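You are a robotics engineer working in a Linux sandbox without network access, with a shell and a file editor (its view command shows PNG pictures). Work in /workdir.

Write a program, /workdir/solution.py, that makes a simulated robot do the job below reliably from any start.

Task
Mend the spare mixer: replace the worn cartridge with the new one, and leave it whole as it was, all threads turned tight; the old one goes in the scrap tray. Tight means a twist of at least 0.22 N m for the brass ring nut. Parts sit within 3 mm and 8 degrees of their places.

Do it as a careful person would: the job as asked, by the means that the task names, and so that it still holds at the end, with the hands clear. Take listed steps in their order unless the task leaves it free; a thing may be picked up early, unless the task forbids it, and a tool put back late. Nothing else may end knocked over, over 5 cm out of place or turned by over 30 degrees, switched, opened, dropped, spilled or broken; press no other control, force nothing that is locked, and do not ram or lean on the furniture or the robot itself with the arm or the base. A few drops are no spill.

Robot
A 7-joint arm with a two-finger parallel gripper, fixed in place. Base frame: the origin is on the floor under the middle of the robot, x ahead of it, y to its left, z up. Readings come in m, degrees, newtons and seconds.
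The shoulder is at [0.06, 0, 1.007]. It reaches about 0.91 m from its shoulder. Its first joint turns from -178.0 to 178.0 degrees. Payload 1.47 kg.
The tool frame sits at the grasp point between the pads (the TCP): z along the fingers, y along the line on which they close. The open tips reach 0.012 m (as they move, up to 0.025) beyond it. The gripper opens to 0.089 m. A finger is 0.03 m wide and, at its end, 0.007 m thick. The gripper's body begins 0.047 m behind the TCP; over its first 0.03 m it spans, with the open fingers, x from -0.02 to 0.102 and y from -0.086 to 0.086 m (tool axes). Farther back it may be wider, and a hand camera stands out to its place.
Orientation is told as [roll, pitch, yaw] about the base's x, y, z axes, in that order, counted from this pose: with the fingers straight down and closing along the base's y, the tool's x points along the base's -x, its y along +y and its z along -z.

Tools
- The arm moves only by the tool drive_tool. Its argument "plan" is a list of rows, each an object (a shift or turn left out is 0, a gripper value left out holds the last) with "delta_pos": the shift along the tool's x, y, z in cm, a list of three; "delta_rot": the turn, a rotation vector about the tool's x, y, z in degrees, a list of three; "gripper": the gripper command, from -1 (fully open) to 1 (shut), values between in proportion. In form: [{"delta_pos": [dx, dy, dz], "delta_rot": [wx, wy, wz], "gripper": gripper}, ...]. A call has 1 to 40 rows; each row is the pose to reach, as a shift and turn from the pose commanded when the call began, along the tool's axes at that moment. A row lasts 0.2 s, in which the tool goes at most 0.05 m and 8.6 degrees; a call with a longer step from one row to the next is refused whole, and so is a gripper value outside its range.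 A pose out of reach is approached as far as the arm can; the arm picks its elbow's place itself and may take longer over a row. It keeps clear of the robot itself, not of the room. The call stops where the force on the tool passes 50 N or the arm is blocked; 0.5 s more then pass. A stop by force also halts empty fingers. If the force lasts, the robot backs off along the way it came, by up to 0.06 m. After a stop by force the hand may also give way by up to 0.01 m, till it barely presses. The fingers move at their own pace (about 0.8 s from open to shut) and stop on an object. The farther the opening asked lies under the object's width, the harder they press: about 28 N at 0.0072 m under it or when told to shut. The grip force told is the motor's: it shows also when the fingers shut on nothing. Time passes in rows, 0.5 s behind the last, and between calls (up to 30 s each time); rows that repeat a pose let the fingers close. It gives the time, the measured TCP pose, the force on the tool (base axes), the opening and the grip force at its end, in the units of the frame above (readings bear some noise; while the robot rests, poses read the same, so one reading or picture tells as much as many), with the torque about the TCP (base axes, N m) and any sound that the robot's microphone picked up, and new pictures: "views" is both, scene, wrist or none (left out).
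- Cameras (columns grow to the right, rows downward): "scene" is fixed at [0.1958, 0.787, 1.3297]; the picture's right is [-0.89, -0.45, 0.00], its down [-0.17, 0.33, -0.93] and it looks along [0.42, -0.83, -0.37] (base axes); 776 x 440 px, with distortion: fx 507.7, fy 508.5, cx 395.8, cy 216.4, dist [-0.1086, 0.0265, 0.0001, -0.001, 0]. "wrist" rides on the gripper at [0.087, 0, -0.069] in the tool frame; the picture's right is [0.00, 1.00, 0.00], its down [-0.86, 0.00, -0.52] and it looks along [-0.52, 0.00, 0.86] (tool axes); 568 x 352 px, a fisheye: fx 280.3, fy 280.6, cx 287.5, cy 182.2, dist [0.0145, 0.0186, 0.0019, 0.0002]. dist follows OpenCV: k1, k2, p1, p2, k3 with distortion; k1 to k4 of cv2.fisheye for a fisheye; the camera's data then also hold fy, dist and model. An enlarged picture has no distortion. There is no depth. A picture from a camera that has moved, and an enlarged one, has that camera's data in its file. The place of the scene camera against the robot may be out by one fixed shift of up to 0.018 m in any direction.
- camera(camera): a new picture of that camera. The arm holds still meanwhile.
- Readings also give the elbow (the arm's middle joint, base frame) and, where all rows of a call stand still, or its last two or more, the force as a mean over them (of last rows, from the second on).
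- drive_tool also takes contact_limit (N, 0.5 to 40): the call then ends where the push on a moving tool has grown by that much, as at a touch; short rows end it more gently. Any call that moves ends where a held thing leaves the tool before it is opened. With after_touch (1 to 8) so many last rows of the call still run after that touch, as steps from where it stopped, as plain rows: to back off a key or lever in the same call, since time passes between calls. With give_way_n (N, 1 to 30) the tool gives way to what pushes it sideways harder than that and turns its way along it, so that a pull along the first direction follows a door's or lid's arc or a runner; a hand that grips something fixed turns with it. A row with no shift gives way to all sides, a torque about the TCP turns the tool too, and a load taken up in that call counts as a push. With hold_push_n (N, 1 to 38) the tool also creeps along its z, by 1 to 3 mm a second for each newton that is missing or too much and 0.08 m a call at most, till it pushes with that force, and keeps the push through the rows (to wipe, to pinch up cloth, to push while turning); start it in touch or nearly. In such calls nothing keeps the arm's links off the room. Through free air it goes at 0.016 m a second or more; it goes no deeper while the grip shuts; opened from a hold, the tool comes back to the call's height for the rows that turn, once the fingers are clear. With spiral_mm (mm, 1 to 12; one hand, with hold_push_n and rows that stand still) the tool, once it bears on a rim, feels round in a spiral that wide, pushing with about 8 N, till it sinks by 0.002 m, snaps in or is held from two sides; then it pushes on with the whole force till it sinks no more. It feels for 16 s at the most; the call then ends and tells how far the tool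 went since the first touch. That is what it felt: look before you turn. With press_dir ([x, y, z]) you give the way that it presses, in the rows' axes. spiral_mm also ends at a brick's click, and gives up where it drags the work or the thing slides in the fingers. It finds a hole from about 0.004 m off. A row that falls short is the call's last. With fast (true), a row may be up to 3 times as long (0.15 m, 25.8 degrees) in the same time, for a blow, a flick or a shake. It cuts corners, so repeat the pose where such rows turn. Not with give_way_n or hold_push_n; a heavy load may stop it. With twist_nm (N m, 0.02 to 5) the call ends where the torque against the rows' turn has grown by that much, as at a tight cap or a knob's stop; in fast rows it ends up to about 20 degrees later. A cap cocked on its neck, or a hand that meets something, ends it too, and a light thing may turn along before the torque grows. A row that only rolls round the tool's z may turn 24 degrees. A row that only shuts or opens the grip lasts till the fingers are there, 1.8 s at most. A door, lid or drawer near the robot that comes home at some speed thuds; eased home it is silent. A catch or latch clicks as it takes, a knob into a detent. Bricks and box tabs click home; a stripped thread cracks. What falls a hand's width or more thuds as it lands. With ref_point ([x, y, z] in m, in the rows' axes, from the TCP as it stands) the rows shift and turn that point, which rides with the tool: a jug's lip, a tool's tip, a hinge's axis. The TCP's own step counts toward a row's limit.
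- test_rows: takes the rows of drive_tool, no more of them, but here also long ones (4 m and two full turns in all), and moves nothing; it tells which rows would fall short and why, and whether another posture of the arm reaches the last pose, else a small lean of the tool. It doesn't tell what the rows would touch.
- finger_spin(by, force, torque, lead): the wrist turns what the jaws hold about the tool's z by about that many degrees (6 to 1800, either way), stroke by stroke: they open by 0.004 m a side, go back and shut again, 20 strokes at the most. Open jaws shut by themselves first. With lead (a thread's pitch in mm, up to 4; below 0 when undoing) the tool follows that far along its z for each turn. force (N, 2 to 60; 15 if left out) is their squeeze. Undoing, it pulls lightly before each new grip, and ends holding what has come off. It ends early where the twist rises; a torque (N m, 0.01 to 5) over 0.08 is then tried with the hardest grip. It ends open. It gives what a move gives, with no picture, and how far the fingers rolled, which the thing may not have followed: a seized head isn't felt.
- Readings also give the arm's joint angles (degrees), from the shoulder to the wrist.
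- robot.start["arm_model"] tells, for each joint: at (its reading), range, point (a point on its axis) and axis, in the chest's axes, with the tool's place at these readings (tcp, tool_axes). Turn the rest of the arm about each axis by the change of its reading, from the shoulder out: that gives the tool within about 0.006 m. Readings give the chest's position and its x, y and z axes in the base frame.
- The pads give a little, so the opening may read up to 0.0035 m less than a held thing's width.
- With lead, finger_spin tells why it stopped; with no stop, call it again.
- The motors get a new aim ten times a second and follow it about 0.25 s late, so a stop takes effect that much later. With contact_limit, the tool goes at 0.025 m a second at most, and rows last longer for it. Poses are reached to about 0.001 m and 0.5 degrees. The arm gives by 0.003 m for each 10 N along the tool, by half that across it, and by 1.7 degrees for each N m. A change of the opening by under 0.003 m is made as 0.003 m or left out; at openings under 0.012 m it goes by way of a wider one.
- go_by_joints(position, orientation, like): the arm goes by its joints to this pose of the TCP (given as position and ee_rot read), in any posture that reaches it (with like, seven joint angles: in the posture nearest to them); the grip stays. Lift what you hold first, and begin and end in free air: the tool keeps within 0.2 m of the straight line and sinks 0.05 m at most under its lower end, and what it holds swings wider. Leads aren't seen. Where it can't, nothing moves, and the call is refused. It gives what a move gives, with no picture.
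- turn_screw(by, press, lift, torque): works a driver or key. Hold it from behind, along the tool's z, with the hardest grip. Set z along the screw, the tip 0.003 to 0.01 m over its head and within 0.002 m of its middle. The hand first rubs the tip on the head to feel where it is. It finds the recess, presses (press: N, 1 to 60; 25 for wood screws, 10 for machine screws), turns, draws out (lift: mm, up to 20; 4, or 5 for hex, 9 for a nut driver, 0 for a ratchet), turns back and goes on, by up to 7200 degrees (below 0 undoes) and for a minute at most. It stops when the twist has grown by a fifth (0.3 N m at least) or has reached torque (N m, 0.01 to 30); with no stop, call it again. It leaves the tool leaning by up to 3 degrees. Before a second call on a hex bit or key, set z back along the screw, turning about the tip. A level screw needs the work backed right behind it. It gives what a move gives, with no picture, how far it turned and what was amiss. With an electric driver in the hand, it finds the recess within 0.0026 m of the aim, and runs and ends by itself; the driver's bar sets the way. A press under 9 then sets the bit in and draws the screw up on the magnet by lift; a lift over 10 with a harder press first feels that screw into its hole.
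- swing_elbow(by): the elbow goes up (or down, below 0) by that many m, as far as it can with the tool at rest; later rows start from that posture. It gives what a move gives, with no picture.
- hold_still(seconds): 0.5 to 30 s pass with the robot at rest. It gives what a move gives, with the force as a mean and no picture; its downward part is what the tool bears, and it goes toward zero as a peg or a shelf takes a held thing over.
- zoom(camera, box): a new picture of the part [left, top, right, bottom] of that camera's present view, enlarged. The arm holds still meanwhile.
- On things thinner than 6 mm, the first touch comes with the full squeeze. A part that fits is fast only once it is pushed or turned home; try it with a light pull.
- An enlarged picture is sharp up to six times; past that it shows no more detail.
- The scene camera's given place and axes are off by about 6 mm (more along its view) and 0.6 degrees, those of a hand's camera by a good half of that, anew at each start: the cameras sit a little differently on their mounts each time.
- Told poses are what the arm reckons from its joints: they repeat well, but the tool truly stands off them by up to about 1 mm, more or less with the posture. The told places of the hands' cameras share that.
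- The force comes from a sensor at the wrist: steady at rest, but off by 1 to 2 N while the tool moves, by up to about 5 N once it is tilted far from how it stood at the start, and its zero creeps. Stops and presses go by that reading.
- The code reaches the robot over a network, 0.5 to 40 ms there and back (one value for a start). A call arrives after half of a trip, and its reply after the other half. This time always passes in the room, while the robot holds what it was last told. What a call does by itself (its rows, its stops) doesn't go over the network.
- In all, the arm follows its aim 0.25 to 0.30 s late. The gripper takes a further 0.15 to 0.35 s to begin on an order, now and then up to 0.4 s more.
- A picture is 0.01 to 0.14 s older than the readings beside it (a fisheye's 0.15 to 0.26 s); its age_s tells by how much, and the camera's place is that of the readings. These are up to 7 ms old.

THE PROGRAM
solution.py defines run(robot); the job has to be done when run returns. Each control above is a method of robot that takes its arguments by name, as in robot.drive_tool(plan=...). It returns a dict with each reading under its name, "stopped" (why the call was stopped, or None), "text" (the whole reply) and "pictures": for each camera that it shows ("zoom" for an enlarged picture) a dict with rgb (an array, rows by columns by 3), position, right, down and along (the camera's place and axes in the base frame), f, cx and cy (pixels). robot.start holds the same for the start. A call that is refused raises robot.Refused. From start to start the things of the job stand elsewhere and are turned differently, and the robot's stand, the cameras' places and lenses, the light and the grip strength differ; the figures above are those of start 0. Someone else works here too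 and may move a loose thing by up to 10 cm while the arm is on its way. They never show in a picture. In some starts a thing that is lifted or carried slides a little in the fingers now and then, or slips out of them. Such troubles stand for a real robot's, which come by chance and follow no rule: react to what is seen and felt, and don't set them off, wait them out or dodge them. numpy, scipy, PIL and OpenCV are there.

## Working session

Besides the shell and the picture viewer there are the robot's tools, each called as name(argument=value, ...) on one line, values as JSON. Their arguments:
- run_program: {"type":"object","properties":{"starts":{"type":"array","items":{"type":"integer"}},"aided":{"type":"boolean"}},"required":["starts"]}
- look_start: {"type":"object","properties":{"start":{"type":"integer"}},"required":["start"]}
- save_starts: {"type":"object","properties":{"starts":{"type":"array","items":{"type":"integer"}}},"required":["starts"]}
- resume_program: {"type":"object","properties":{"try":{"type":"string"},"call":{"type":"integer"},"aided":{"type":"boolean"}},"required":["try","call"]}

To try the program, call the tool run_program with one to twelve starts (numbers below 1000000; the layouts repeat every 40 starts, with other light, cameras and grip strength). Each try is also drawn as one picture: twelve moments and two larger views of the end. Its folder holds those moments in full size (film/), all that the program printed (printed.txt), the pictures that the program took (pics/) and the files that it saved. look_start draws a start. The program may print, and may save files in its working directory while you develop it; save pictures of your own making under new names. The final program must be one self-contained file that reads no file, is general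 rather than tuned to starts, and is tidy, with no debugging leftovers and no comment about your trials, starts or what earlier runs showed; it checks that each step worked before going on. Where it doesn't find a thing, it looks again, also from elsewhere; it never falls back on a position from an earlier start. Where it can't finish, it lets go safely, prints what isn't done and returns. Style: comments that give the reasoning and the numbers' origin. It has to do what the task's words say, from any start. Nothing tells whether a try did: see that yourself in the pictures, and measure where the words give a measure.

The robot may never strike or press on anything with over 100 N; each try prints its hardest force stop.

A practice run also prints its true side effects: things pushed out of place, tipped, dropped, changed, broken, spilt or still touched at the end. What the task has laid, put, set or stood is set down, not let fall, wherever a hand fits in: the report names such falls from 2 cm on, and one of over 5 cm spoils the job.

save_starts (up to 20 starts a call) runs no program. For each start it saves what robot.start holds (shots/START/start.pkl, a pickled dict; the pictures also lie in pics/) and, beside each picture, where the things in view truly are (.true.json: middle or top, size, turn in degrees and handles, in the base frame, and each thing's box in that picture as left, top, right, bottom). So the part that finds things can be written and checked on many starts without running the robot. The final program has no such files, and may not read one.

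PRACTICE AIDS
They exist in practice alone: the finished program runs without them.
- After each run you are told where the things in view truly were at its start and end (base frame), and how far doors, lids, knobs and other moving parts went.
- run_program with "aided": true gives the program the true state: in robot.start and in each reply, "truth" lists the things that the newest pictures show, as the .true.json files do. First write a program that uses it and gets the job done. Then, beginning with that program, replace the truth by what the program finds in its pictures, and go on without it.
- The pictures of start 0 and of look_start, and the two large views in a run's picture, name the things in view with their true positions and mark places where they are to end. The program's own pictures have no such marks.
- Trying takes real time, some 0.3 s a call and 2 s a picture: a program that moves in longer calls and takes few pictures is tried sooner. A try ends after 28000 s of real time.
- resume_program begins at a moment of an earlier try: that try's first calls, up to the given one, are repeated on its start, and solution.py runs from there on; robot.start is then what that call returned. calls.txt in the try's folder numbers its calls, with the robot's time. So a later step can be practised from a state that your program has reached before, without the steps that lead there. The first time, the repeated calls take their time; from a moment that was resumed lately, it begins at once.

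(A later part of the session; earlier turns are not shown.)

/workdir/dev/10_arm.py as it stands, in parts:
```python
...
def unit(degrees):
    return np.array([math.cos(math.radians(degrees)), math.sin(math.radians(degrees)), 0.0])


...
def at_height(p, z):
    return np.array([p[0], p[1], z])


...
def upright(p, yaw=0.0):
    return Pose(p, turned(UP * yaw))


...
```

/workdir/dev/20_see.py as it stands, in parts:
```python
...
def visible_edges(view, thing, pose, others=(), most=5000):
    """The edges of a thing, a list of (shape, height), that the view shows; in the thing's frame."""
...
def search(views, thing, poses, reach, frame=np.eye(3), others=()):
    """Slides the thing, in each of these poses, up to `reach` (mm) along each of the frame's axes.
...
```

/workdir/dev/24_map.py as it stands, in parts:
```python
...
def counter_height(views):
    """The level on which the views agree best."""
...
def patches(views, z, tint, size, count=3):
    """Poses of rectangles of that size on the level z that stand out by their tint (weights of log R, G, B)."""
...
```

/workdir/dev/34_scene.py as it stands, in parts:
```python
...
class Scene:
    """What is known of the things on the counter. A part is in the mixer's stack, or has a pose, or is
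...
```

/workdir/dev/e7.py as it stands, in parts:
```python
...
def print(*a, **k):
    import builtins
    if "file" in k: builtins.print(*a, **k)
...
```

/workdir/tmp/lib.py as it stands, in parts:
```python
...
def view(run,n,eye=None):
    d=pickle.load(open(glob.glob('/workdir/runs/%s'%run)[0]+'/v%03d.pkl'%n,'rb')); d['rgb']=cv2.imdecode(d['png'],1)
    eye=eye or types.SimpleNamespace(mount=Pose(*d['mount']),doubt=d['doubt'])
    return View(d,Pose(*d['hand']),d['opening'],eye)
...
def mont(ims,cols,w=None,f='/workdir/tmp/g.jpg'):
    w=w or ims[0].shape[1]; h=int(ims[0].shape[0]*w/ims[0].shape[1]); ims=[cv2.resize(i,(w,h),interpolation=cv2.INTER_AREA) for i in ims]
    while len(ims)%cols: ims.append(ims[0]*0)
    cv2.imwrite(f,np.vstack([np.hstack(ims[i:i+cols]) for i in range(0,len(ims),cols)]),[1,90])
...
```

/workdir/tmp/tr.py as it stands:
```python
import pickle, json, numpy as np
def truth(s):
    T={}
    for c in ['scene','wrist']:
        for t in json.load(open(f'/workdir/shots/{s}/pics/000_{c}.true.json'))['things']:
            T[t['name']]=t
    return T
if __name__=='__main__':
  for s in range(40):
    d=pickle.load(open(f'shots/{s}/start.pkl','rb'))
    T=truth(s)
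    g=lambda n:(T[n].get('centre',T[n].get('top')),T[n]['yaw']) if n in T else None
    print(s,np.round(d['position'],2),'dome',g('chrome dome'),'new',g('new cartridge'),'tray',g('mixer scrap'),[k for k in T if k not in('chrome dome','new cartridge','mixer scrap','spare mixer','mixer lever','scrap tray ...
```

```bash
cd /workdir && cat dev/24_map.py dev/30_eye.py dev/22_parts.py; cat tmp/lib.py; ls runs/050_start124/pics | head; cat runs/050_start124/printed.txt | head -30
```

```text
CELL = 3 * MM
CELLS = np.stack(np.meshgrid(np.arange(0.2, 0.95, CELL), np.arange(-0.65, 0.8, CELL), indexing="ij"), -1)


def cell_of(points):
    index = np.round((points[..., :2] - CELLS[0, 0]) / CELL).astype(int)
    return tuple(np.clip(index, 0, np.array(CELLS.shape[:2]) - 1).T)


def level(z):
    return np.dstack([CELLS, np.full(CELLS.shape[:2], z)])


def blur(image, length):
    return cv2.GaussianBlur(image.astype(np.float32), (0, 0), length / CELL)


def plan(view, z, image=None):
    """The picture laid onto the level z, as log colours, and where it is valid."""
    points = level(z)
    image = np.log(cv2.GaussianBlur(view.rgb, (0, 0), 0.7) + 10) if image is None else image
    steep = np.linalg.norm(points - view.camera.p, axis=-1) < 2.2 * (view.camera.p[2] - z)
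    return lookup(image, view.project(points)), view.shows(points) & steep


def counter_height(views):
    """The level on which the views agree best."""
    def agreement(z):
        total, squares, count = 0, 0, 0
        for view in views:
            image, valid = plan(view, z)
            detail = blur(image, 3 * MM) - blur(image, 9 * MM)
            detail *= (valid / (np.linalg.norm(detail, axis=-1) + 0.01))[..., None]
            total, squares, count = total + detail, squares + (detail ** 2).sum(), count + valid
        return ((total ** 2).sum() - squares) / max((count * (count - 1)).sum(), 1)

    rough = max(np.arange(0.7, 1.02, 0.015), key=agreement)
    return max(rough + np.arange(-0.009, 0.01, 0.003), key=agreement)


def peaks(score, apart, count):
    """The cells with the highest values, `apart` from each other."""
    score, found = score.copy(), []
    while len(found) < count and score.max() > 0:
        found.append(np.unravel_index(score.argmax(), score.shape))
        score[np.linalg.norm(CELLS - CELLS[found[-1]], axis=-1) < apart] = 0
    return found


def patches(views, z, tint, size, count=3):
    """Poses of rectangles of that size on the level z that stand out by their tint (weights of log R, G, B)."""
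    shade = np.zeros(CELLS.shape[:2])
    for view in views:
        image, valid = plan(view, z)
        tinted = image @ np.array(tint)
        shade = np.maximum(shade, valid * (1 - abs(tinted - np.median(tinted[valid]) - 1)))
    yaws, contrasts = np.arange(0, 180, 5), []
    line = np.arange(-45, 46) * CELL
    for yaw in yaws:
        inside = upright(np.zeros(3), yaw).into(np.stack(np.meshgrid(line, line, [0], indexing="ij"), -1))[:, :, 0, :2]
        beyond = (abs(inside) - np.array(size) / 2).max(-1)
        core, rim = beyond < 0, (beyond > 0) & (beyond < 15 * MM)
        contrasts.append(cv2.filter2D(shade, -1, core / core.sum() - rim / rim.sum()))
    near = np.linalg.norm(CELLS - SHOULDER[:2], axis=-1) < 0.76
    return [upright(at_height(CELLS[cell], z), yaws[np.argmax(contrasts, 0)[cell]])
            for cell in peaks(np.max(contrasts, 0) * near, max(size), count)]


def disc(radius):
    return cv2.getStructuringElement(cv2.MORPH_ELLIPSE, (2 * round(radius / CELL) + 1,) * 2)


def bare_counter(views, z, around):
    """The cells that show smooth worktop, joined to that which lies round the point `around`."""
    ring = abs(np.linalg.norm(CELLS - around[:2], axis=-1) - 0.13) < 0.02
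    bare = np.zeros(ring.shape, bool)
    for view in views:
        image, valid = plan(view, z)
        slope = np.linalg.norm(np.concatenate(np.gradient(image, axis=(0, 1)), -1), axis=-1)
        smooth = valid & (slope < 0.06)
        if (ring & smooth).sum() < 300:
            continue
        hue = blur(np.diff(image), CELL)
        like = smooth & (np.linalg.norm(hue - np.median(hue[ring & smooth], 0), axis=-1) < 0.1)
        labels = cv2.connectedComponents(cv2.morphologyEx(like.astype(np.uint8), cv2.MORPH_OPEN, disc(9 * MM)))[1]
        sizes = np.bincount(labels[ring], minlength=labels.max() + 1)
        bare |= (sizes > 150)[labels] & (labels > 0)
    return bare


def inland(bare):
    """How far each cell lies inside the counter, a rectangle whose sides are where the bare cells end abruptly.
    Floor tiles beyond its edge can pass for bare worktop, but fill little of a row."""
    def rows(yaw):
        depth = np.round(CELLS @ unit(yaw)[:2] / (2 * CELL)).astype(int) + 250
        return depth, np.bincount(depth[bare], minlength=500)

    yaw = max(np.arange(0.5, 90), key=lambda yaw: sum((rows(y)[1][3:] - rows(y)[1][:-3]).std() for y in (yaw, yaw + 90)))
    distance = np.full(bare.shape, np.inf)
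    for depth, count in (rows(yaw), rows(yaw + 90)):
        full = np.flatnonzero(count > 0.2 * count.max())
        distance = np.minimum(distance, np.minimum(depth - full[0], full[-1] - depth) * 2 * CELL)
    return distance


def told_pose(picture):
    axes = np.array([picture["right"], picture["down"], picture["along"]]).T
    return Pose(picture["position"], Rotation.from_matrix(axes).as_matrix())


class Eye:
    """The wrist camera."""

    def __init__(self, arm):
        self.arm = arm
        picture = arm.robot.start.get("pictures", {}).get("wrist") or arm.robot.camera(camera="wrist")["pictures"]["wrist"]
        self.told_mount = self.mount = arm.pose.inverse() @ told_pose(picture)
        self.doubt = 7 * MM
        self.lens = View(picture, Pose(np.zeros(3)), FULL_OPEN, self)

    def view(self, picture):
        hand = Pose(self.arm.pose.p, told_pose(picture).R @ self.told_mount.R.T)
        keep(picture, hand, self)  #dbg
        return View(picture, hand, self.arm.opening, self)

    def wide(self, rested=False):
        if not rested:
            self.arm.rest()
        return self.view(self.arm.robot.camera(camera="wrist")["pictures"]["wrist"])

    def close(self, point, radius):
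        """An enlarged picture of what lies within `radius` of a point."""
        self.arm.rest()
        point = self.arm.pose.into(point)
        size = np.array(self.lens.rgb.shape[1::-1])
        half = np.clip(radius / np.linalg.norm(point - self.mount.p) * self.lens.focal[0], size[0] / 12, size[1] / 2)
        middle = np.clip(self.lens.project(point), half, size - half)
        box = [int(v) for v in (*(middle - half), *(middle + half))]
        return self.view(self.arm.robot.zoom(camera="wrist", box=box)["pictures"]["zoom"])


CARTRIDGE = Shape([[(0, 0), (14.4, 0), (15, 0.8), (15, 34), (10.5, 34), (10.5, 42.8), (9.3, 44.2), (0, 44.2)]],
                  boxes=[[-4.3, 4.3, -4.3, 4.3, 44, 63.6], [-2.8, 2.8, -18.1, -14.6, 0, 18]])
NUT = Shape([[(20, 0), (23, 0.6), (22.9, 29), (22.2, 30), (12, 30), (11.1, 29), (11.1, 26), (20, 26)]])
DOME = Shape([[(24.4, 0), (26.9, 0), (27, 38), (25, 43), (18.2, 47), (13.3, 47), (12.5, 46), (24.4, 41)]])
LEVER = Shape([[(0, 0), (21, 0.6), (21, 17), (20, 22), (13.2, 26), (0, 26)]],
              boxes=[[18, 88, -7, 7, 17.3, 23.2]], marks=[(0, 4, 26.2, 2.5), (0, -4, 26.2, 2.5)])
BODY = Shape([[(0, 28), (30, 28), (30, 35), (26.9, 36), (26.9, 104), (26.1, 105), (18.9, 105), (18.9, 124.1),
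               (18.3, 125.5), (16.3, 125.5), (15.6, 124.1), (15.6, 105), (0, 105)]],
             boxes=[[-59.5, 109, -59.6, 59.6, 0, 28]], cuts=[[-3.8, 3.8, -19, -15.5, 105, 125.5]],
             plain=[[20, 60, -11, 11, 60, 97], [60, 100, -11, 11, 74, 111], [100, 169, -11, 11, 87, 122]])
TRAY = Shape(boxes=[[-40, 40, -40, 40, 0, 22]], cuts=[[-37, 37, -37, 37, 4, 22]], spacing=3)
import sys,glob,pickle,os; sys.path.insert(0,'/workdir'); sys.path.insert(0,'/workdir/tmp')
import solution as S
from solution import *
from tr import truth
import types
S.log=lambda *a: print(*a)
np.set_printoptions(precision=2,suppress=True,linewidth=200)
def view(run,n,eye=None):
    d=pickle.load(open(glob.glob('/workdir/runs/%s'%run)[0]+'/v%03d.pkl'%n,'rb')); d['rgb']=cv2.imdecode(d['png'],1)
    eye=eye or types.SimpleNamespace(mount=Pose(*d['mount']),doubt=d['doubt'])
    return View(d,Pose(*d['hand']),d['opening'],eye)
def logline(run,key):
    return [l for l in open(glob.glob('/workdir/runs/%s'%run)[0]+'/log.txt') if key in l]
import re
def pose_in(line,k=0):
    m=re.findall(r'\[([-\d.]+), ([-\d.]+), ([-\d.]+)\] yaw ([-\d.]+)',line)[k]
    return upright(np.array(m[:3],float)/1000,float(m[3]))
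def scene_of(run):
    sc=Scene(); sc.mixer=pose_in(logline(run,'touched')[0]); sc.level=sc.mixer.p[2]
    l=logline(run,'survey')[0]; sc.new.pose=pose_in(l,0); sc.tray=pose_in(l,1)
    vs=[view(run,n) for n in (1,2,3,4,6,8,10)]; sc.chart(vs); return sc,vs
def draw(view,thing,pose,others=()):
    im=np.clip(view.rgb[:,:,::-1],0,255).astype(np.uint8).copy()
    p,t=visible_edges(view,thing,pose,others)
    for a in view.project(pose.out(p)): cv2.circle(im,tuple(np.round(a*16).astype(int).tolist()),12,(0,255,0),-1,cv2.LINE_AA,4)
    return im
def mont(ims,cols,w=None,f='/workdir/tmp/g.jpg'):
    w=w or ims[0].shape[1]; h=int(ims[0].shape[0]*w/ims[0].shape[1]); ims=[cv2.resize(i,(w,h),interpolation=cv2.INTER_AREA) for i in ims]
    while len(ims)%cols: ims.append(ims[0]*0)
    cv2.imwrite(f,np.vstack([np.hstack(ims[i:i+cols]) for i in range(0,len(ims),cols)]),[1,90])
def mapim(sc,vs):
    os.chdir('/workdir/tmp'); showmap(sc,vs); return cv2.imread('map_000.jpg')
000_scene.json
000_scene.png
000_wrist.json
000_wrist.png
005_wrist.json
005_wrist.png
008_wrist.json
008_wrist.png
012_wrist.json
012_wrist.png
finding the things: the mixer is not where it was seen
finding the things: the mixer is not where it was seen
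finding the things: the mixer is not where it was seen
finding the things: the mixer is not where it was seen
finding the things: the mixer is not where it was seen
finding the things: the mixer is not where it was seen
finding the things: the mixer is not where it was seen
finding the things: the mixer is not where it was seen
not done, stuck at finding the things
```

```bash
cd /workdir && cat dev/20_see.py
```

```text
class View:
    """One picture of the wrist camera."""

    def __init__(self, picture, hand, opening, eye):
        self.hand, self.opening, self.eye = hand, opening, eye
        self.rgb = np.asarray(picture["rgb"], np.float32)
        self.focal = np.array([picture["f"], picture.get("fy", picture["f"])])
        self.centre = np.array([picture["cx"], picture["cy"]])
        self.fisheye = picture["dist"] if picture.get("model") == "fisheye" else None
        self.clear = self.clear_of_fingers()
        self.edge_maps = {}

    @property
    def camera(self):
        return self.hand @ self.eye.mount

    def project(self, points):
        v = self.camera.into(points)
        if self.fisheye is None:
            return v[..., :2] / np.maximum(v[..., 2:], 1e-4) * self.focal + self.centre
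        off = np.hypot(v[..., :1], v[..., 1:2]) + 1e-9
        angle = np.arctan2(off, v[..., 2:])
        angle = angle * (1 + sum(k * angle ** (2 * i + 2) for i, k in enumerate(self.fisheye)))
        return v[..., :2] / off * angle * self.focal + self.centre

    def shows(self, points):
        return lookup(self.clear, self.project(points)) > 0.99

    def clear_of_fingers(self):
        """The fingers are 30 mm wide and thicken from the tip up; the margin is the doubt in the camera's place."""
        clear = np.zeros(self.rgb.shape[:2], np.float32)
        clear[3:-3, 3:-3] = 1
        margin = self.eye.doubt
        tip = finger_reach(self.opening) + margin
        for side in (-1, 1):
            corners = [(x * (15 * MM + margin), side * (self.opening / 2 + across), tip - up) for x in (-1, 1)
                       for up in np.arange(0, 0.071, 0.01) for across in (-margin, 8 * MM + 0.4 * up + margin)]
            cv2.fillConvexPoly(clear, cv2.convexHull(self.project(self.hand.out(corners)).astype(np.int32)), 0)
        return clear

    def pixel_size(self, point):
        """The length that one pixel spans at that point."""
        around = self.project(point + MM * np.array([[0, 0, 0], self.camera.R[:, 0]]))
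        return MM / max(np.linalg.norm(around[1] - around[0]), 1e-3)

    def edges(self, width):
        """Thin edges spread over about `width` pixels, as (cos, sin) of twice their direction."""
        level = max(0, round(2 * math.log2(max(width, 1.0))))
        if level not in self.edge_maps:
            width = 2 ** (level / 2)
            smooth = min(2.0, max(0.8, width / 2))
            image = cv2.GaussianBlur(np.log(self.rgb + 20), (0, 0), smooth)
            gx, gy = (cv2.Sobel(image, -1, *order) for order in ((1, 0), (0, 1)))
            cos2, sin2 = (gx * gx - gy * gy).sum(2), 2 * (gx * gy).sum(2)
            size = np.hypot(cos2, sin2) + 1e-12
            strength = np.sqrt(size)
            angle = np.arctan2(sin2, cos2) / 2
            nx, ny = np.cos(angle), np.sin(angle)
            y, x = np.indices(size.shape, np.float32)
            ridge = np.ones(size.shape, bool)
            for side in (-1, 1):
                ridge &= strength >= cv2.remap(strength, x + side * nx, y + side * ny, cv2.INTER_LINEAR,
                                               borderMode=cv2.BORDER_REPLICATE)
            grain = max(np.percentile(strength, 35), 0.02 / smooth)
            weight = ridge * np.clip((strength / grain - 2) / 4, 0, 1) / size
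            weight *= np.maximum(abs(nx), abs(ny)) ** -1
            maps = np.dstack([cos2 * weight, sin2 * weight]).astype(np.float32)
            self.edge_maps[level] = cv2.GaussianBlur(maps, (0, 0), width) * (2.5 * width), width
        return self.edge_maps[level]

    def support(self, pixels, normals, width):
        """How well the picture shows an edge across each normal at each pixel: -1 to 1."""
        found = lookup(self.edges(width)[0], pixels)
        nx, ny = normals[..., 0], normals[..., 1]
        return found[..., 0] * (nx * nx - ny * ny) + found[..., 1] * (2 * nx * ny)


def lookup(image, pixels):
    grid = pixels.reshape(-1, pixels.shape[-2], 2).astype(np.float32)
    return cv2.remap(image, grid, None, cv2.INTER_LINEAR).reshape(pixels.shape[:-1] + image.shape[2:])


class Shape:
    """A thing as turned outlines (radius, height), boxes and marks; given in mm."""

    CELL = 0.1 * MM

    def __init__(self, outlines=(), boxes=(), cuts=(), plain=(), marks=(), spacing=1.2):
        self.boxes, self.cuts, self.plain = (np.reshape(b, (-1, 3, 2)) * MM for b in (boxes, cuts, plain))
        self.spacing = spacing * MM
        self.section = np.zeros((1900, 320), np.uint8)
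        rings, self.walls = [np.array(m) * MM for m in marks], []
        for outline in (np.array(o) * MM for o in outlines):
            cv2.fillPoly(self.section, [np.round(outline / self.CELL).astype(np.int32)], 1)
            rings += [(0, 0, z, r) for r, z in outline if r > 0]
            self.walls += [(a, b) for a, b in zip(outline, outline[1:])
                           if b[1] - a[1] > 2 * MM + 3 * abs(b[0] - a[0]) and a[0] > 0]
        self.section = cv2.erode(self.section, np.ones((5, 5), np.uint8)).astype(bool)
        points, tangents = [np.zeros((0, 3))], [np.zeros((0, 3))]
        for x, y, z, r in rings:
            a = np.linspace(0, 2 * np.pi, int(2 * np.pi * r / self.spacing), endpoint=False)
            ring = np.stack([x + r * np.cos(a), y + r * np.sin(a), z + 0 * a], 1)
            keep = ~self.within(self.cuts, ring, 0)
            points.append(ring[keep])
            tangents.append(np.stack([-np.sin(a), np.cos(a), 0 * a], 1)[keep])
        for index, box in enumerate(np.concatenate([self.boxes, self.cuts])):
            corners = np.array(np.meshgrid(*box)).reshape(3, -1).T
            for a in corners:
                for b in corners:
                    if np.count_nonzero(b - a) == 1 and (b - a).sum() > 0:
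                        line, along = self.line(a, b, 0.5)
                        points.append(line)
                        tangents.append(along)
        self.points, self.tangents = np.concatenate(points), np.concatenate(tangents)
        grid = np.mgrid[-59:170:9, -59:60:9, 0.5:126:9].reshape(3, -1).T * MM
        skin = [[r * unit(a) + UP * z for a in range(0, 360, 20)] for wall in self.walls for r, z in np.linspace(*wall, 7)[1:-1]]
        skin += [list(itertools.product(*np.linspace(*box.T, 5).T)) for box in self.plain]
        self.bulk = np.concatenate([self.points[::4], grid[self.solid(grid)], *skin])

    def line(self, a, b, density=1.0):
        length = np.linalg.norm(b - a)
        count = int(np.clip(length / (self.spacing * density), 1, 60))
        steps = (np.arange(count)[:, None] + 0.5) / count
        return a + (b - a) * steps, np.tile((b - a) / length, (count, 1))

    @staticmethod
    def within(boxes, points, shrink):
        hit = np.zeros(points.shape[:-1], bool)
        for box in boxes:
            hit |= np.all((points > box[:, 0] + shrink) & (points < box[:, 1] - shrink), axis=-1)
        return hit

    def solid(self, points):
        r = (np.hypot(points[..., 0], points[..., 1]) / self.CELL + 0.5).astype(int)
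        z = np.floor(points[..., 2] / self.CELL + 0.5).astype(int)
        rows, columns = self.section.shape
        hit = self.section[np.clip(z, 0, rows - 1), np.minimum(r, columns - 1)] & (z > 0)
        hit |= self.within(self.boxes, points, 0.2 * MM) | self.within(self.plain, points, 0)
        return hit & ~self.within(self.cuts, points, -0.2 * MM)

    def edges(self, eye):
        """Its creases, and the outlines of its round walls as seen from `eye`."""
        points, tangents = [self.points], [self.tangents]
        for (r0, z0), (r1, z1) in self.walls:
            far = math.hypot(eye[0], eye[1])
            if far > r0:
                for side in (-1, 1):
                    way = unit(heading(eye) + side * math.degrees(math.acos(r0 / far)))
                    line, along = self.line(way * r0 + UP * z0, way * r1 + UP * z1)
                    points.append(line)
                    tangents.append(along)
        return np.concatenate(points), np.concatenate(tangents)


SIGHT_STEPS = np.concatenate([np.arange(0.5, 6, 0.7), np.arange(6, 50, 1.8), np.arange(50, 150, 4)]) * MM


def hidden(points, eye, solids):
    """Which points the solids, given as (shape, pose), hide from the eye."""
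    way = eye - points
    far = np.linalg.norm(way, axis=1, keepdims=True)
    sight = points[:, None] + (way / far)[:, None] * np.minimum(SIGHT_STEPS, far)[..., None]
    blocked = np.zeros(len(points), bool)
    for shape, pose in solids:
        blocked |= shape.solid(pose.into(sight)).any(1)
    return blocked


def visible_edges(view, thing, pose, others=(), most=5000):
    """The edges of a thing, a list of (shape, height), that the view shows; in the thing's frame."""
    eye = pose.into(view.camera.p)
    parts = [shape.edges(eye - UP * height) for shape, height in thing]
    points = np.concatenate([p + UP * height for (p, _), (_, height) in zip(parts, thing)])
    tangents = np.concatenate([t for _, t in parts])
    world = pose.out(points)
    keep = view.shows(world)
    keep[keep] = np.arange(keep.sum()) % math.ceil((keep.sum() + 1) / most) == 0
    solids = [(shape, pose @ Pose(UP * height)) for shape, height in thing] + list(others)
    keep[keep] = ~hidden(world[keep], view.camera.p, solids)
    return points[keep], tangents[keep]


def image_edges(view, points, tangents):
    pixels = view.project(points)
    along = view.project(points + 0.2 * MM * tangents) - pixels
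    return pixels, along[..., ::-1] * [1, -1] / (np.linalg.norm(along, axis=-1, keepdims=True) + 1e-9)


def fit(views, thing, pose, slack, start=1.5 * MM, frame=np.eye(3), others=(), mount_slack=(0,) * 6):
    """Pulls the thing's edges onto those of the pictures, from coarse to fine. `slack` tells how far it is
    likely to be off along and about the frame's axes (mm, degrees; 0 holds it fast), `mount_slack` the same
    for the camera on the hand. Returns its pose and the share of its edges that the pictures show."""
    slack = np.array([*slack, *mount_slack], float) * np.tile(np.repeat([MM, math.pi / 180], 3), 2)
    free = slack > 0
    eye, strayed, width = views[0].eye, np.zeros(12), start
    while True:
        seen = [(view, *visible_edges(view, thing, pose, others)) for view in views]
        seen = [s for s in seen if len(s[1]) >= 30]
        if not seen:
            return pose, 0.0
        finest = max(0.12 * MM, min(view.pixel_size(pose.out(points.mean(0))) for view, points, _ in seen))
        for _ in range(6):
            stiffness = np.diag(slack[free] ** -2.0)
            pull = -stiffness @ strayed[free]
            support = []
            for view, points, tangents in seen:
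                world = pose.out(points)
                pixels, normals = image_edges(view, world, tangents @ pose.R.T)
                spread = view.edges(width / view.pixel_size(world.mean(0)))[1]
                before, here, after = (np.maximum(view.support(pixels + normals * spread * s, normals, spread), 0)
                                       for s in (-0.5, 0, 0.5))
                shift = np.stack([((view.project(world + 0.1 * MM * axis) - pixels) * normals).sum(1)
                                  for axis in np.eye(3)], 1) / (0.1 * MM)
                effect = np.hstack([shift @ frame, np.cross(world - pose.p, shift) @ frame, -shift @ view.hand.R,
                                    -np.cross(world - view.camera.p, shift) @ view.hand.R])[:, free]
                trust = 0.1 / spread ** 2 / np.maximum(here, 1)
                stiffness = stiffness + effect.T @ (effect * (here * trust)[:, None])
                pull = pull + effect.T @ ((after - before) * spread * trust)
                support.append(np.minimum(here, 1))
            step = np.zeros(12)
            step[free] = 1.4 * np.linalg.solve(stiffness, pull)
            strayed += step
            pose = Pose(pose.p + frame @ step[:3], turned(np.degrees(frame @ step[3:6])) @ pose.R)
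            eye.mount = Pose(eye.mount.p + step[6:9], turned(np.degrees(step[9:])) @ eye.mount.R)
        if width <= finest * 1.2:
            support = np.concatenate(support)
            return pose, float(support.sum() / (len(support) + 20))
        width = max(width / 2, finest)


def search(views, thing, poses, reach, frame=np.eye(3), others=()):
    """Slides the thing, in each of these poses, up to `reach` (mm) along each of the frame's axes.
    Returns the best place for each pose as (share of edges found, pose), best first."""
    step = max(max(reach) / (6 if all(reach) else 9), 1.2)
    lines = [np.arange(-round(far / step), round(far / step) + 1) * step * MM for far in reach]
    shifts = np.stack(np.meshgrid(*lines), -1).reshape(-1, 3)
    found = []
    for pose in poses:
        total, count = np.zeros(len(shifts)), 0
        for view in views:
            points, tangents = visible_edges(view, thing, pose, others, most=350)
            if len(points) < 20:
                continue
            world = pose.out(points)
            pixels, normals = image_edges(view, world, tangents @ pose.R.T)
            slopes = np.stack([view.project(world + MM * axis) - pixels for axis in frame.T]) / MM
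            width = 0.6 * step * MM / view.pixel_size(world.mean(0))
            total += np.clip(view.support(pixels + np.tensordot(shifts, slopes, 1), normals, width), -1, 1).sum(1)
            count += len(points)
        if count:
            found.append((total.max() / (count + 20), pose.shifted(frame @ shifts[total.argmax()])))
    return sorted(found, key=lambda f: -f[0])


def match(views, thing, poses, reach, slack, frame=np.eye(3), others=(), tries=1):
    """Searches, then fits the best few finds. Returns the best pose and the share of its edges that show."""
    found = search(views, thing, poses, reach, frame, others)[:tries]
    fits = [fit(views, thing, pose, slack, max(max(reach) / 18, 0.6) * MM, frame, others) for _, pose in found]
    log("    match", [round(float(f[0]), 2) for f in found], [round(f[1], 2) for f in fits])  #dbg
    return max(fits, key=lambda f: f[1], default=(None, 0.0))
```

```bash
cd /workdir && cat > tmp/s124.py <<'E'
from lib import *
run='050_start124'
vs=[view(run,n) for n in (1,2,3)]
lv=counter_height(vs); print(lv)
for b in patches(vs,lv+0.028,(0,3,-3),(0.168,0.119),6): print(b.p,b.yaw)
mont([v.rgb[:,:,::-1].astype(np.uint8) for v in vs]+[cv2.imread('runs/050_start124/pics/000_scene.png')],2,700)
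E
PYTHONPATH=tmp python tmp/s124.py
```

```text
Traceback (most recent call last):
  File "/workdir/tmp/s124.py", line 1, in <module>
    from lib import *
  File "/workdir/tmp/lib.py", line 2, in <module>
    import solution as S
  File "/workdir/solution.py", line 4, in <module>
    import cv2
ModuleNotFoundError: No module named 'cv2'
```

View /workdir/tmp/g.jpg

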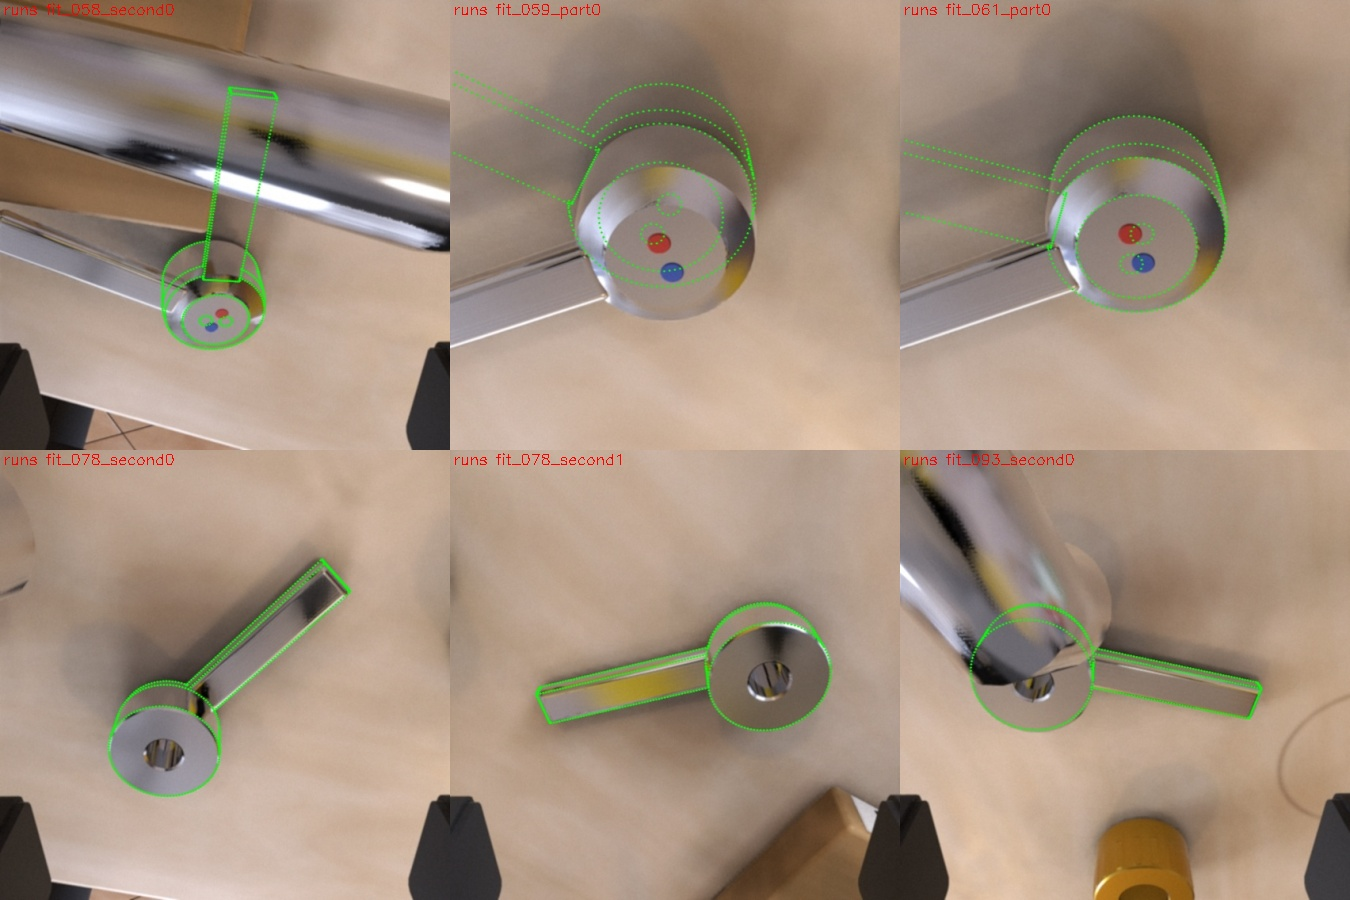

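```bash
cd /workdir && echo $PYTHONPATH; python tmp/s124.py
```

```text
0.8710000000000001
[ 0.64 -0.11  0.9 ] 100.0
[ 0.4 -0.6  0.9] 89.99999999999999
[ 0.4  -0.43  0.9 ] 89.99999999999999
[ 0.33 -0.03  0.9 ] 89.99999999999999
[ 0.23 -0.19  0.9 ] 0.0
[0.37 0.13 0.9 ] 0.0
```

View /workdir/tmp/g.jpg

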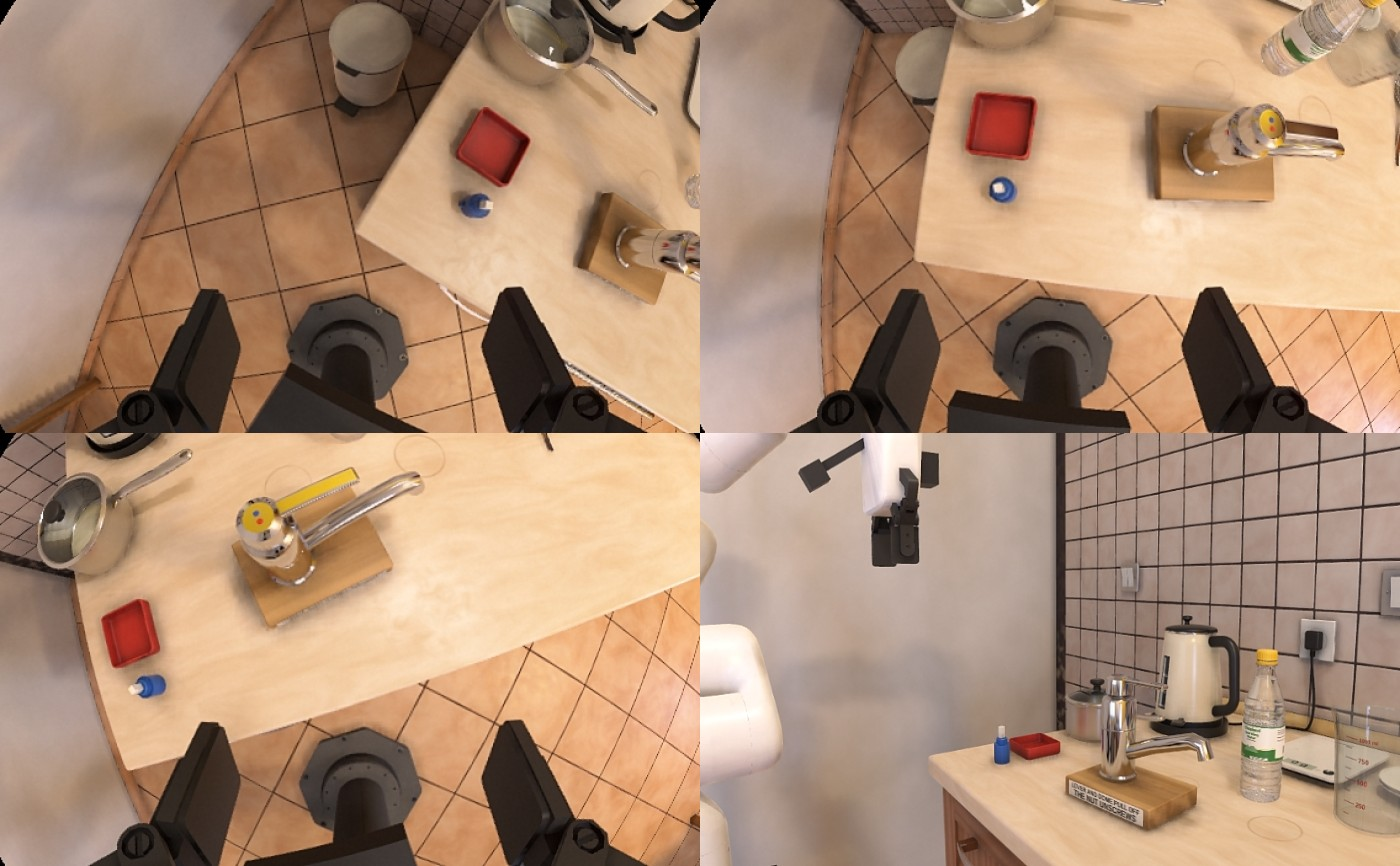

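```bash
cd /workdir && cat tmp/tr.py; ls runs | wc -l; ls runs | tr '\n' ' '; cat > tmp/s124.py <<'E'
from lib import *
run='050_start124'
vs=[view(run,n) for n in (1,2,3)]
lv=counter_height(vs); print(lv)
sc=Scene()
for b in patches(vs,lv+0.028,(0,3,-3),(0.168,0.119),3):
    for yaw in (b.yaw,b.yaw+180):
        poses = [upright(at_height(b.p, lv) - 0.025 * unit(yaw), yaw + by) for by in (-5, 0, 5)]
        r=[search([v], sc.whole, poses, (18, 18, 0)) for v in vs]
        print(b.p,yaw,[(round(float(x[0][0]),2),len(visible_edges(v,sc.whole,poses[1])[0])) if x else None for x,v in zip(r,vs)])
E
python tmp/s124.py
```

```text
import pickle, json, numpy as np
def truth(s):
    T={}
    for c in ['scene','wrist']:
        for t in json.load(open(f'/workdir/shots/{s}/pics/000_{c}.true.json'))['things']:
            T[t['name']]=t
    return T
if __name__=='__main__':
  for s in range(40):
    d=pickle.load(open(f'shots/{s}/start.pkl','rb'))
    T=truth(s)
    g=lambda n:(T[n].get('centre',T[n].get('top')),T[n]['yaw']) if n in T else None
    print(s,np.round(d['position'],2),'dome',g('chrome dome'),'new',g('new cartridge'),'tray',g('mixer scrap'),[k for k in T if k not in('chrome dome','new cartridge','mixer scrap','spare mixer','mixer lever','scrap tray')], T['spare mixer']['size']==[0.228,0.12,0.126])
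120
002_start1 004_start0 005_start0 006_start0 007_start0 008_start0 009_start0 010_start0 011_start0 012_start0 013_start0 014_start0 015_start0 016_start0 017_start0 018_start0 019_start0 020_start0 021_start0 022_start0 023_start0 024_start0 025_start0 026_start0 027_start0 028_start0 029_start27 029_start33 029_start5 029_start6 030_start41 030_start42 030_start43 030_start44 030_start47 030_start50 030_start51 030_start54 030_start58 030_start62 030_start67 030_start76 031_start41 031_start54 031_start58 031_start61 032_start41 032_start58 033_start80 033_start82 033_start83 033_start84 033_start85 033_start86 033_start87 033_start88 033_start89 033_start90 033_start91 033_start92 034_start90 035_start91 036_start85 037_start91 038_start100 038_start101 038_start83 038_start84 038_start86 038_start87 039_start101 039_start102 039_start103 039_start104 039_start105 039_start106 039_start107 039_start108 039_start109 039_start110 040_start104 040_start105 040_start106 040_start107 040_start108 040_start109 041_start111 041_start112 041_start113 041_start114 041_start115 041_start116 041_start117 041_start118 042_start111 042_start115 043_start111 044_start116 044_start118 044_start119 044_start120 045_start119 046_start119 047_start0 048_start107 048_start116 049_start105 049_start116 049_start118 049_start119 050_start121 050_start122 050_start123 050_start124 050_start125 050_start126 050_start127 050_start128 050_start129 050_start130 0.8710000000000001
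[ 0.64 -0.11  0.9 ] 100.0 [(0.23, 1082), (0.22, 1524), (0.09, 1566)]
[ 0.64 -0.11  0.9 ] 280.0 [(0.41, 1402), (0.27, 1786), (0.19, 1531)]
[ 0.4 -0.6  0.9] 89.99999999999999 [None, (0.38, 196), (0.28, 652)]
[ 0.4 -0.6  0.9] 270.0 [None, (0.3, 368), (0.13, 1002)]
[ 0.4  -0.43  0.9 ] 89.99999999999999 [None, (0.32, 614), (0.09, 1467)]
[ 0.4  -0.43  0.9 ] 270.0 [None, (0.17, 640), (0.07, 1618)]
```

```bash
cd /workdir && cat dev/40_job.py
```

```text
PITCH = 1.5 * MM  # of the ring nut's thread
STROKE = 250  # degrees; the last joint stays 50 degrees off both its ends
STANDING = Pose(np.zeros(3))


class Job:
    """Does one step at a time, always that which the state of the scene calls for."""

    def __init__(self, robot):
        self.arm, self.scene = Arm(robot), Scene()
        self.look = Looker(self.arm, self.scene)
        self.rest = STANDING  # how the held part is to be set down
        self.scrapped = self.checked = False
        self.unscrewed = 0  # degrees

    @property
    def part(self):
        return self.look.load[0]

    @property
    def grip(self):
        return self.look.load[1].inverse()

    def close_on(self, part, pose, grip, width, exact=False, gap=GAP, way_in=0.0):
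        """Brings the fingers round the part, along their length, and shuts them."""
        arm, hand = self.arm, pose @ grip
        back = -hand.R[:, 2]
        way = max(finger_reach(width) - grip.into(part.shape.bulk)[:, 2].min(), way_in)
        self.look.travel(within_reach(hand.shifted(back * (way + 0.01))), width + gap)
        arm.move(hand.shifted(back * (way + 0.002)))
        if arm.feel(-back * (way - 0.002), limit=5, step=0.005):
            raise Trouble("the fingers met something on their way round the " + part.name)
        if exact:
            arm.settle(hand)
        else:
            arm.move(hand, step=0.002)
        arm.shut_on(width)
        say(arm, "grip " + part.name)  #dbg
        held = arm.pose.inverse() @ pose
        held.p[1] = grip.inverse().p[1]  # the fingers centre it
        self.look.load, self.rest = (part, held), STANDING

    def lift(self, onward=UP * 0.018):
        """Draws the gripped part straight up, and then onward; a push fit lets go within 6 mm."""
        arm, scene, part = self.arm, self.scene, self.part
        part.pose, part.home = None, False
        scene.stack = [other for other in scene.stack if other is not part]
        for _ in range(2):
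            arm.rise(0.006, step=0.002)
        say(arm, "lifted")  #dbg
        if arm.reading["force"][2] < -10:
            arm.rise(-0.012)
            self.let_go()
            raise Trouble("the %s does not come away" % part.name)
        arm.move(within_reach(arm.aim.shifted(onward)), step=0.01)

    def let_go(self):
        """Opens the fingers and draws them back along their length, until they are clear of the part."""
        arm, part = self.arm, self.part
        part.last_place = (arm.pose @ self.look.load[1]).out(part.middle)
        way = finger_reach(arm.held_width) - self.look.load[1].out(part.shape.bulk)[:, 2].min() + 0.015
        arm.open(arm.held_width + GAP)
        arm.move(within_reach(arm.aim.shifted(-arm.aim.R[:, 2] * way)), step=0.015)

    def set_down(self, pose, lowest=CROSSING):
        """Lowers the held part until it bears, at about `pose`, and lets go. It may have slid 15 mm in the fingers."""
        arm, part, hand = self.arm, self.part, pose @ self.grip
        self.look.travel(within_reach(hand.shifted(UP * 0.04)), lowest=lowest)
        arm.move(hand.shifted(UP * 0.035))
        if not arm.feel(-UP * 0.045):
            raise Trouble("nothing bears the " + part.name)
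        say(arm, "set down %s, off by %.1f" % (part.name, (arm.pose.p - hand.p)[2] / MM))  #dbg
        self.let_go()
        part.pose = pose if pose.tilt < 5 else None

    def park(self):
        pose = self.scene.parking(self.part, self.grip, self.arm.held_width, self.rest)
        if not pose:
            raise Trouble("there is no free place for the " + self.part.name)
        self.set_down(pose)

    def shift(self, part):
        """Takes a part to a free place, low over the counter, and turns it as far towards upright as the hand can:
        a quarter turn at most, so that one on its head needs two goes. Tells whether there was a way."""
        scene, pose = self.scene, part.pose
        for merit, grip, width, way_in, rest in scene.ways_to_shift(part, pose)[:12]:
            place = scene.parking(part, grip, width, rest)
            if place:
                log("shift", part.name, np.round(grip.out([0, 0, finger_reach(width) - 0.01]) / MM), round(merit, 3), "w", round(width / MM), "hand", ps(pose @ grip), "in", way_in, "to tilt", round(rest.tilt), "hand tilt", round((rest @ grip).tilt))  #dbg
                try:
                    self.close_on(part, pose, grip, width, gap=TIGHT_GAP, way_in=way_in)
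                finally:
                    part.pose, part.last_place = None, pose.out(part.middle)
                self.rest = rest
                self.lift(-(pose @ grip).R[:, 2] * way_in)
                self.set_down(place, lowest=0.07)
                return True
        return False

    def nudge(self, part):
        """Pushes a part out of a corner, slowly, so that a round one does not roll off. Tells whether there was a way."""
        arm, way = self.arm, self.scene.way_to_push(part)
        if way:
            hand, length, push = way
            log("nudge", part.name, ps(hand), length, np.round(push / MM))  #dbg
            outside = hand.shifted(-hand.R[:, 2] * length)
            self.look.travel(outside, 0.0)
            if not arm.feel(hand.p - outside.p, limit=4):
                arm.feel(push, limit=5, step=0.002)
                say(arm, "nudged")  #dbg
                arm.move(hand, step=0.01)
            arm.move(outside, step=0.015)
        return bool(way)

    def set_free(self, part):
        """Shifts a part that lies, leans or stands badly. If it cannot be got at, the parts next to it make room,
        or else it is pushed."""
        scene, middle = self.scene, part.pose.out(part.middle)
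        if self.shift(part):
            return
        if part is scene.worn and scene.in_tray(middle):
            self.scrapped = True
            return
        own = cKDTree(part.pose.out(part.shape.bulk))
        gaps = {other: own.query(other.pose.out(other.shape.bulk))[0].min() for other in scene.parts
                if other.pose and other is not part and not (other is scene.worn and self.scrapped)}
        try:
            if not (any(self.shift(other) for other in sorted(gaps, key=gaps.get) if gaps[other] < 0.04) or self.nudge(part)):
                raise Trouble("the fingers cannot get at the " + part.name)
        finally:
            part.pose, part.last_place = None, middle

    def fetch(self, part):
        """Picks up a part that stands on the counter. Tells whether it did; else it has made room for that."""
        self.look.see_standing(part)
        grip = self.scene.usual_grip(part, part.pose)
        if grip:
            self.close_on(part, part.pose, grip, part.width)
            self.lift()
        else:
            self.set_free(part)
        return bool(grip)

    def take_off(self, part):
        scene = self.scene
        if part is scene.nut:
            self.unscrew()
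        else:
            grip = scene.usual_grip(part, scene.seat(part))
            if not grip:
                raise Trouble("the mixer is out of reach")
            up = UP * (scene.mixer_top + 0.04 - part.seat - grip.p[2])
            self.look.go_over_mixer(lambda: (scene.seat(part) @ grip).shifted(up), FULL_OPEN)
            self.close_on(part, scene.seat(part), grip, part.width, exact=True)
        self.lift()
        if part is scene.worn:
            self.into_tray()
        else:
            self.park()

    def into_tray(self):
        scene = self.scene
        self.look.find_tray()
        known, boxes = scene.bulk([TRAY]), hand_boxes(scene.worn.width, scene.worn.width + GAP)
        poses = [upright(scene.tray.out(UP * 0.004), turn) for turn in ANY_TURN]
        self.set_down(max(poses, key=lambda pose: reaches(pose @ self.grip) + scene.merit(pose @ self.grip, boxes, known)))
        self.scrapped = True

    def scrap(self):
        if self.fetch(self.scene.worn):
            self.into_tray()

    def hand_for_seat(self, height):
        """The hand that holds its part upright, `height` over the counter on the mixer's axis."""
        return self.scene.mixer @ Pose(UP * height) @ self.grip

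    def over_seat(self):
        return (self.arm.pose @ self.look.load[1]).p[2] - self.scene.level - self.part.seat

    def put_on(self, part):
        """Lowers the part onto the mixer. One that lands on a rim is lifted, measured and aimed anew; only
        after that does the hand feel round for the way in, since this can drag the loose mixer along."""
        arm, scene, look = self.arm, self.scene, self.look
        if not self.fetch(part):
            return
        entry = scene.mixer_top
        for feeling in ({}, {}, {"spiral_mm": 2}, {"spiral_mm": 3}):
            look.go_over_mixer(lambda: self.hand_for_seat(entry + 0.022))
            look.see_held()
            arm.settle(self.hand_for_seat(entry + 0.004))
            arm.feel(-UP * (entry + 0.008 - part.seat), step=0.003)
            say(arm, "lowered to %.1f" % (self.over_seat() / MM))  #dbg
            if self.over_seat() > part.play:
                arm.push(6, rows=10, **feeling)
                say(arm, "pushed to %.1f" % (self.over_seat() / MM))  #dbg
            if self.over_seat() < part.play:
                self.let_go()
                scene.stack.append(part)
                return
            arm.rise(entry + 0.022 - part.seat - self.over_seat(), step=0.01)
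        raise Trouble("the %s does not go into its place" % part.name)

    def nut_grip(self, wrist):
        seat = self.scene.seat(self.scene.nut)
        point = seat.out(self.scene.nut.grip(0).p)
        return seat.inverse() @ hand_pose(point, bearing(point) + 180 + wrist)

    def grip_nut(self, wrist):
        scene, nut = self.scene, self.scene.nut
        up = UP * (scene.mixer_top + 0.01 - nut.seat)
        self.look.go_over_mixer(lambda: (scene.seat(nut) @ self.nut_grip(wrist)).shifted(up), nut.width + GAP)
        self.close_on(nut, scene.mixer @ Pose(UP * nut.foot), self.nut_grip(wrist), nut.width, exact=True)

    def regrip_nut(self, by):
        self.arm.open(self.scene.nut.width + GAP)
        self.arm.roll(by)
        self.arm.shut_on(self.scene.nut.width)

    def unscrew(self):
        """The thread is a good three turns long; from then on a light pull tells whether the nut is free. One that
        has fallen back is caught by the thread's start and would turn the mixer along, so it is eased off."""
        arm = self.arm
        self.grip_nut(-STROKE / 2)
        for _ in range(10):
            done, _ = arm.roll(STROKE, PITCH) if self.unscrewed < 1200 else arm.roll(90, PITCH, step=3, twist_nm=0.12)
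            self.unscrewed += done
            say(arm, "stroke %.0f" % done)  #dbg
            if self.unscrewed >= 1200:
                start = arm.aim
                if not arm.feel(UP * 0.008, limit=8, step=0.002):
                    return
                say(arm, "pull")  #dbg
                arm.move(start)
            self.regrip_nut(-done)
        raise Trouble("the ring nut does not come free")

    def tighten(self):
        """Runs the nut down until the twist rises, then turns on in small steps. A single twist reading is
        off by up to 0.15 N m, so the mean of four counts; 0.4 N m is well over the 0.22 asked, and under
        the 0.5 at which the mixer would turn on the counter."""
        arm, rises = self.arm, 0
        self.grip_nut(STROKE / 2)
        self.unscrewed = 0
        for _ in range(10):
            done, stopped = arm.roll(-STROKE, PITCH, step=12, twist_nm=0.15)
            say(arm, "stroke %.0f" % done)  #dbg
            self.regrip_nut(-done)
            if stopped:
                twists = []
                while len(twists) < 3 or len(twists) < 14 and np.mean(twists[-3:]) < 0.39:
                    arm.roll(-3, step=1)
                    twists.append(arm.reading["torque"][2])
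                log("twists", twists)  #dbg
                if np.mean(twists[-4:]) > 0.3:
                    return self.let_go()
                rises += 1
                if rises == 3:
                    break
                self.regrip_nut(3 * len(twists))
        raise Trouble("the ring nut does not get tight")

    def drive_home(self, part):
        """Tightens the nut, or presses any other part down with the finger tips, and measures how it sits then.
        Dome and lever snap on at 15 to 22 N. A part that stays high is taken off for a new try."""
        arm, scene = self.arm, self.scene
        opening = {scene.new: 0.0, scene.nut: 0.03, scene.dome: 0.026, scene.lever: 0.012}[part]
        if part is scene.nut:
            self.tighten()
        else:
            self.look.go_over_mixer(lambda: self.look.touching(part, opening).shifted(UP * 0.025), FULL_OPEN)
        high = self.look.touch(part, opening)
        for force in () if part is scene.nut else (8, 15) if part is scene.new else (26, 36):
            if high > 0.6 * MM or force == 26:
                arm.push(force)
                say(arm, "press from %.1f" % (high / MM))  #dbg
                high = self.look.touch(part, opening, start=0.004)
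        log("home", part.name, round(high / MM, 1))  #dbg
        arm.rise(0.02)
        part.home = abs(high) < 2 * MM
        if not part.home:
            self.take_off(part)
            raise Trouble("the %s does not sit right" % part.name)

    def check(self):
        """A last look: the mixer is whole, and the worn cartridge is in the tray."""
        scene, look = self.scene, self.look
        look.go_over_mixer(lambda: look.hover(scene.mixer.out(UP * scene.mixer_top), 0), FULL_OPEN)
        look.find_tray()
        scene.worn.pose, scene.worn.last_place = None, scene.tray.p
        self.scrapped = False
        look.find_missing(scene.worn)
        self.scrapped = self.checked = scene.in_tray(scene.worn.pose.out(scene.worn.middle))

    def next_step(self):
        """What is to be done next, in words, and the call that does it; None when all is done."""
        scene = self.scene
        if scene.bare is None:
            return "finding the things", self.look.survey
        if self.arm.held_width:
            return "setting down the " + self.part.name, self.park
        for part in scene.parts:
            if part not in scene.stack and not (part is scene.worn and self.scrapped):
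                if not part.pose:
                    return "finding the " + part.name, lambda: self.look.find_missing(part)
                if part.pose.tilt > 4 or part.pose.p[2] > scene.level + 0.006 or scene.in_tray(part.pose.p):
                    return "standing up the " + part.name, lambda: self.set_free(part)
        top = scene.stack[-1] if scene.stack else None
        if scene.worn in scene.stack:
            return "taking off the " + top.name, lambda: self.take_off(top)
        if not self.scrapped:
            return "scrapping the worn cartridge", self.scrap
        if top and not top.home:
            return "fastening the " + top.name, lambda: self.drive_home(top)
        for part in (scene.new, scene.nut, scene.dome, scene.lever):
            if part not in scene.stack:
                return "putting on the " + part.name, lambda: self.put_on(part)
        return None if self.checked else ("checking the work", self.check)

    def get_clear(self, trouble):
        """After a failed step: lets go of what still sits on the mixer, and backs out with empty fingers."""
        arm, stack = self.arm, self.scene.stack
        arm.aim = arm.pose
        if isinstance(trouble, Dropped):
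            self.part.last_place = arm.pose.p
        if arm.held_width and self.part in stack:
            self.let_go()
        elif not arm.held_width:
            arm.open(min(FULL_OPEN, max(arm.opening, self.part.width if self.look.load else 0) + GAP))
            arm.move(within_reach(arm.aim.shifted(-arm.aim.R[:, 2] * 0.04)), step=0.015)
        if self.scene.retries == 2 and self.scrapped and stack and not stack[-1].home:
            stack[-1].last_place = self.scene.mixer.p  # It may not be there at all: it is to be looked for.
            stack.pop()

    def work(self):
        """Returns None when the job is done, else the step that it got stuck at."""
        tried = []
        for _ in range(70):
            step = self.next_step()
            self.scene.retries = tried.count(step and step[0])
            if not step or self.scene.retries > 7:
                break
            tried.append(step[0])
            try:
                log("STEP", step[0], self.arm.reading["clock"])  #dbg
                if self.arm.wound_up and not self.arm.held_width:
                    log("wound up", self.arm.reading["joint angles"])  #dbg
                    self.look.stand_back(bearing(self.arm.pose.p))
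                step[1]()
            except (Trouble, self.arm.robot.Refused) as trouble:
                say(self.arm, "TROUBLE %s" % trouble)  #dbg
                print("%s: %s" % (step[0], trouble))
                try:
                    self.get_clear(trouble)
                except Trouble:
                    self.arm.aim = self.arm.pose
        return step and step[0]

    def withdraw(self):
        """Lowers what the fingers may still hold until it bears, lets go, and takes the hand clear."""
        try:
            if self.arm.held_width:
                self.arm.feel(-UP * 0.35, step=0.01)
                self.let_go()
            self.look.stand_back(bearing(self.arm.pose.p))
        except (Trouble, self.arm.robot.Refused) as trouble:
            print("taking the hand clear: %s" % trouble)


def run(robot):
    job = Job(robot)
    stuck = job.work()
    job.withdraw()
    print("not done, stuck at " + stuck if stuck else "done")
```

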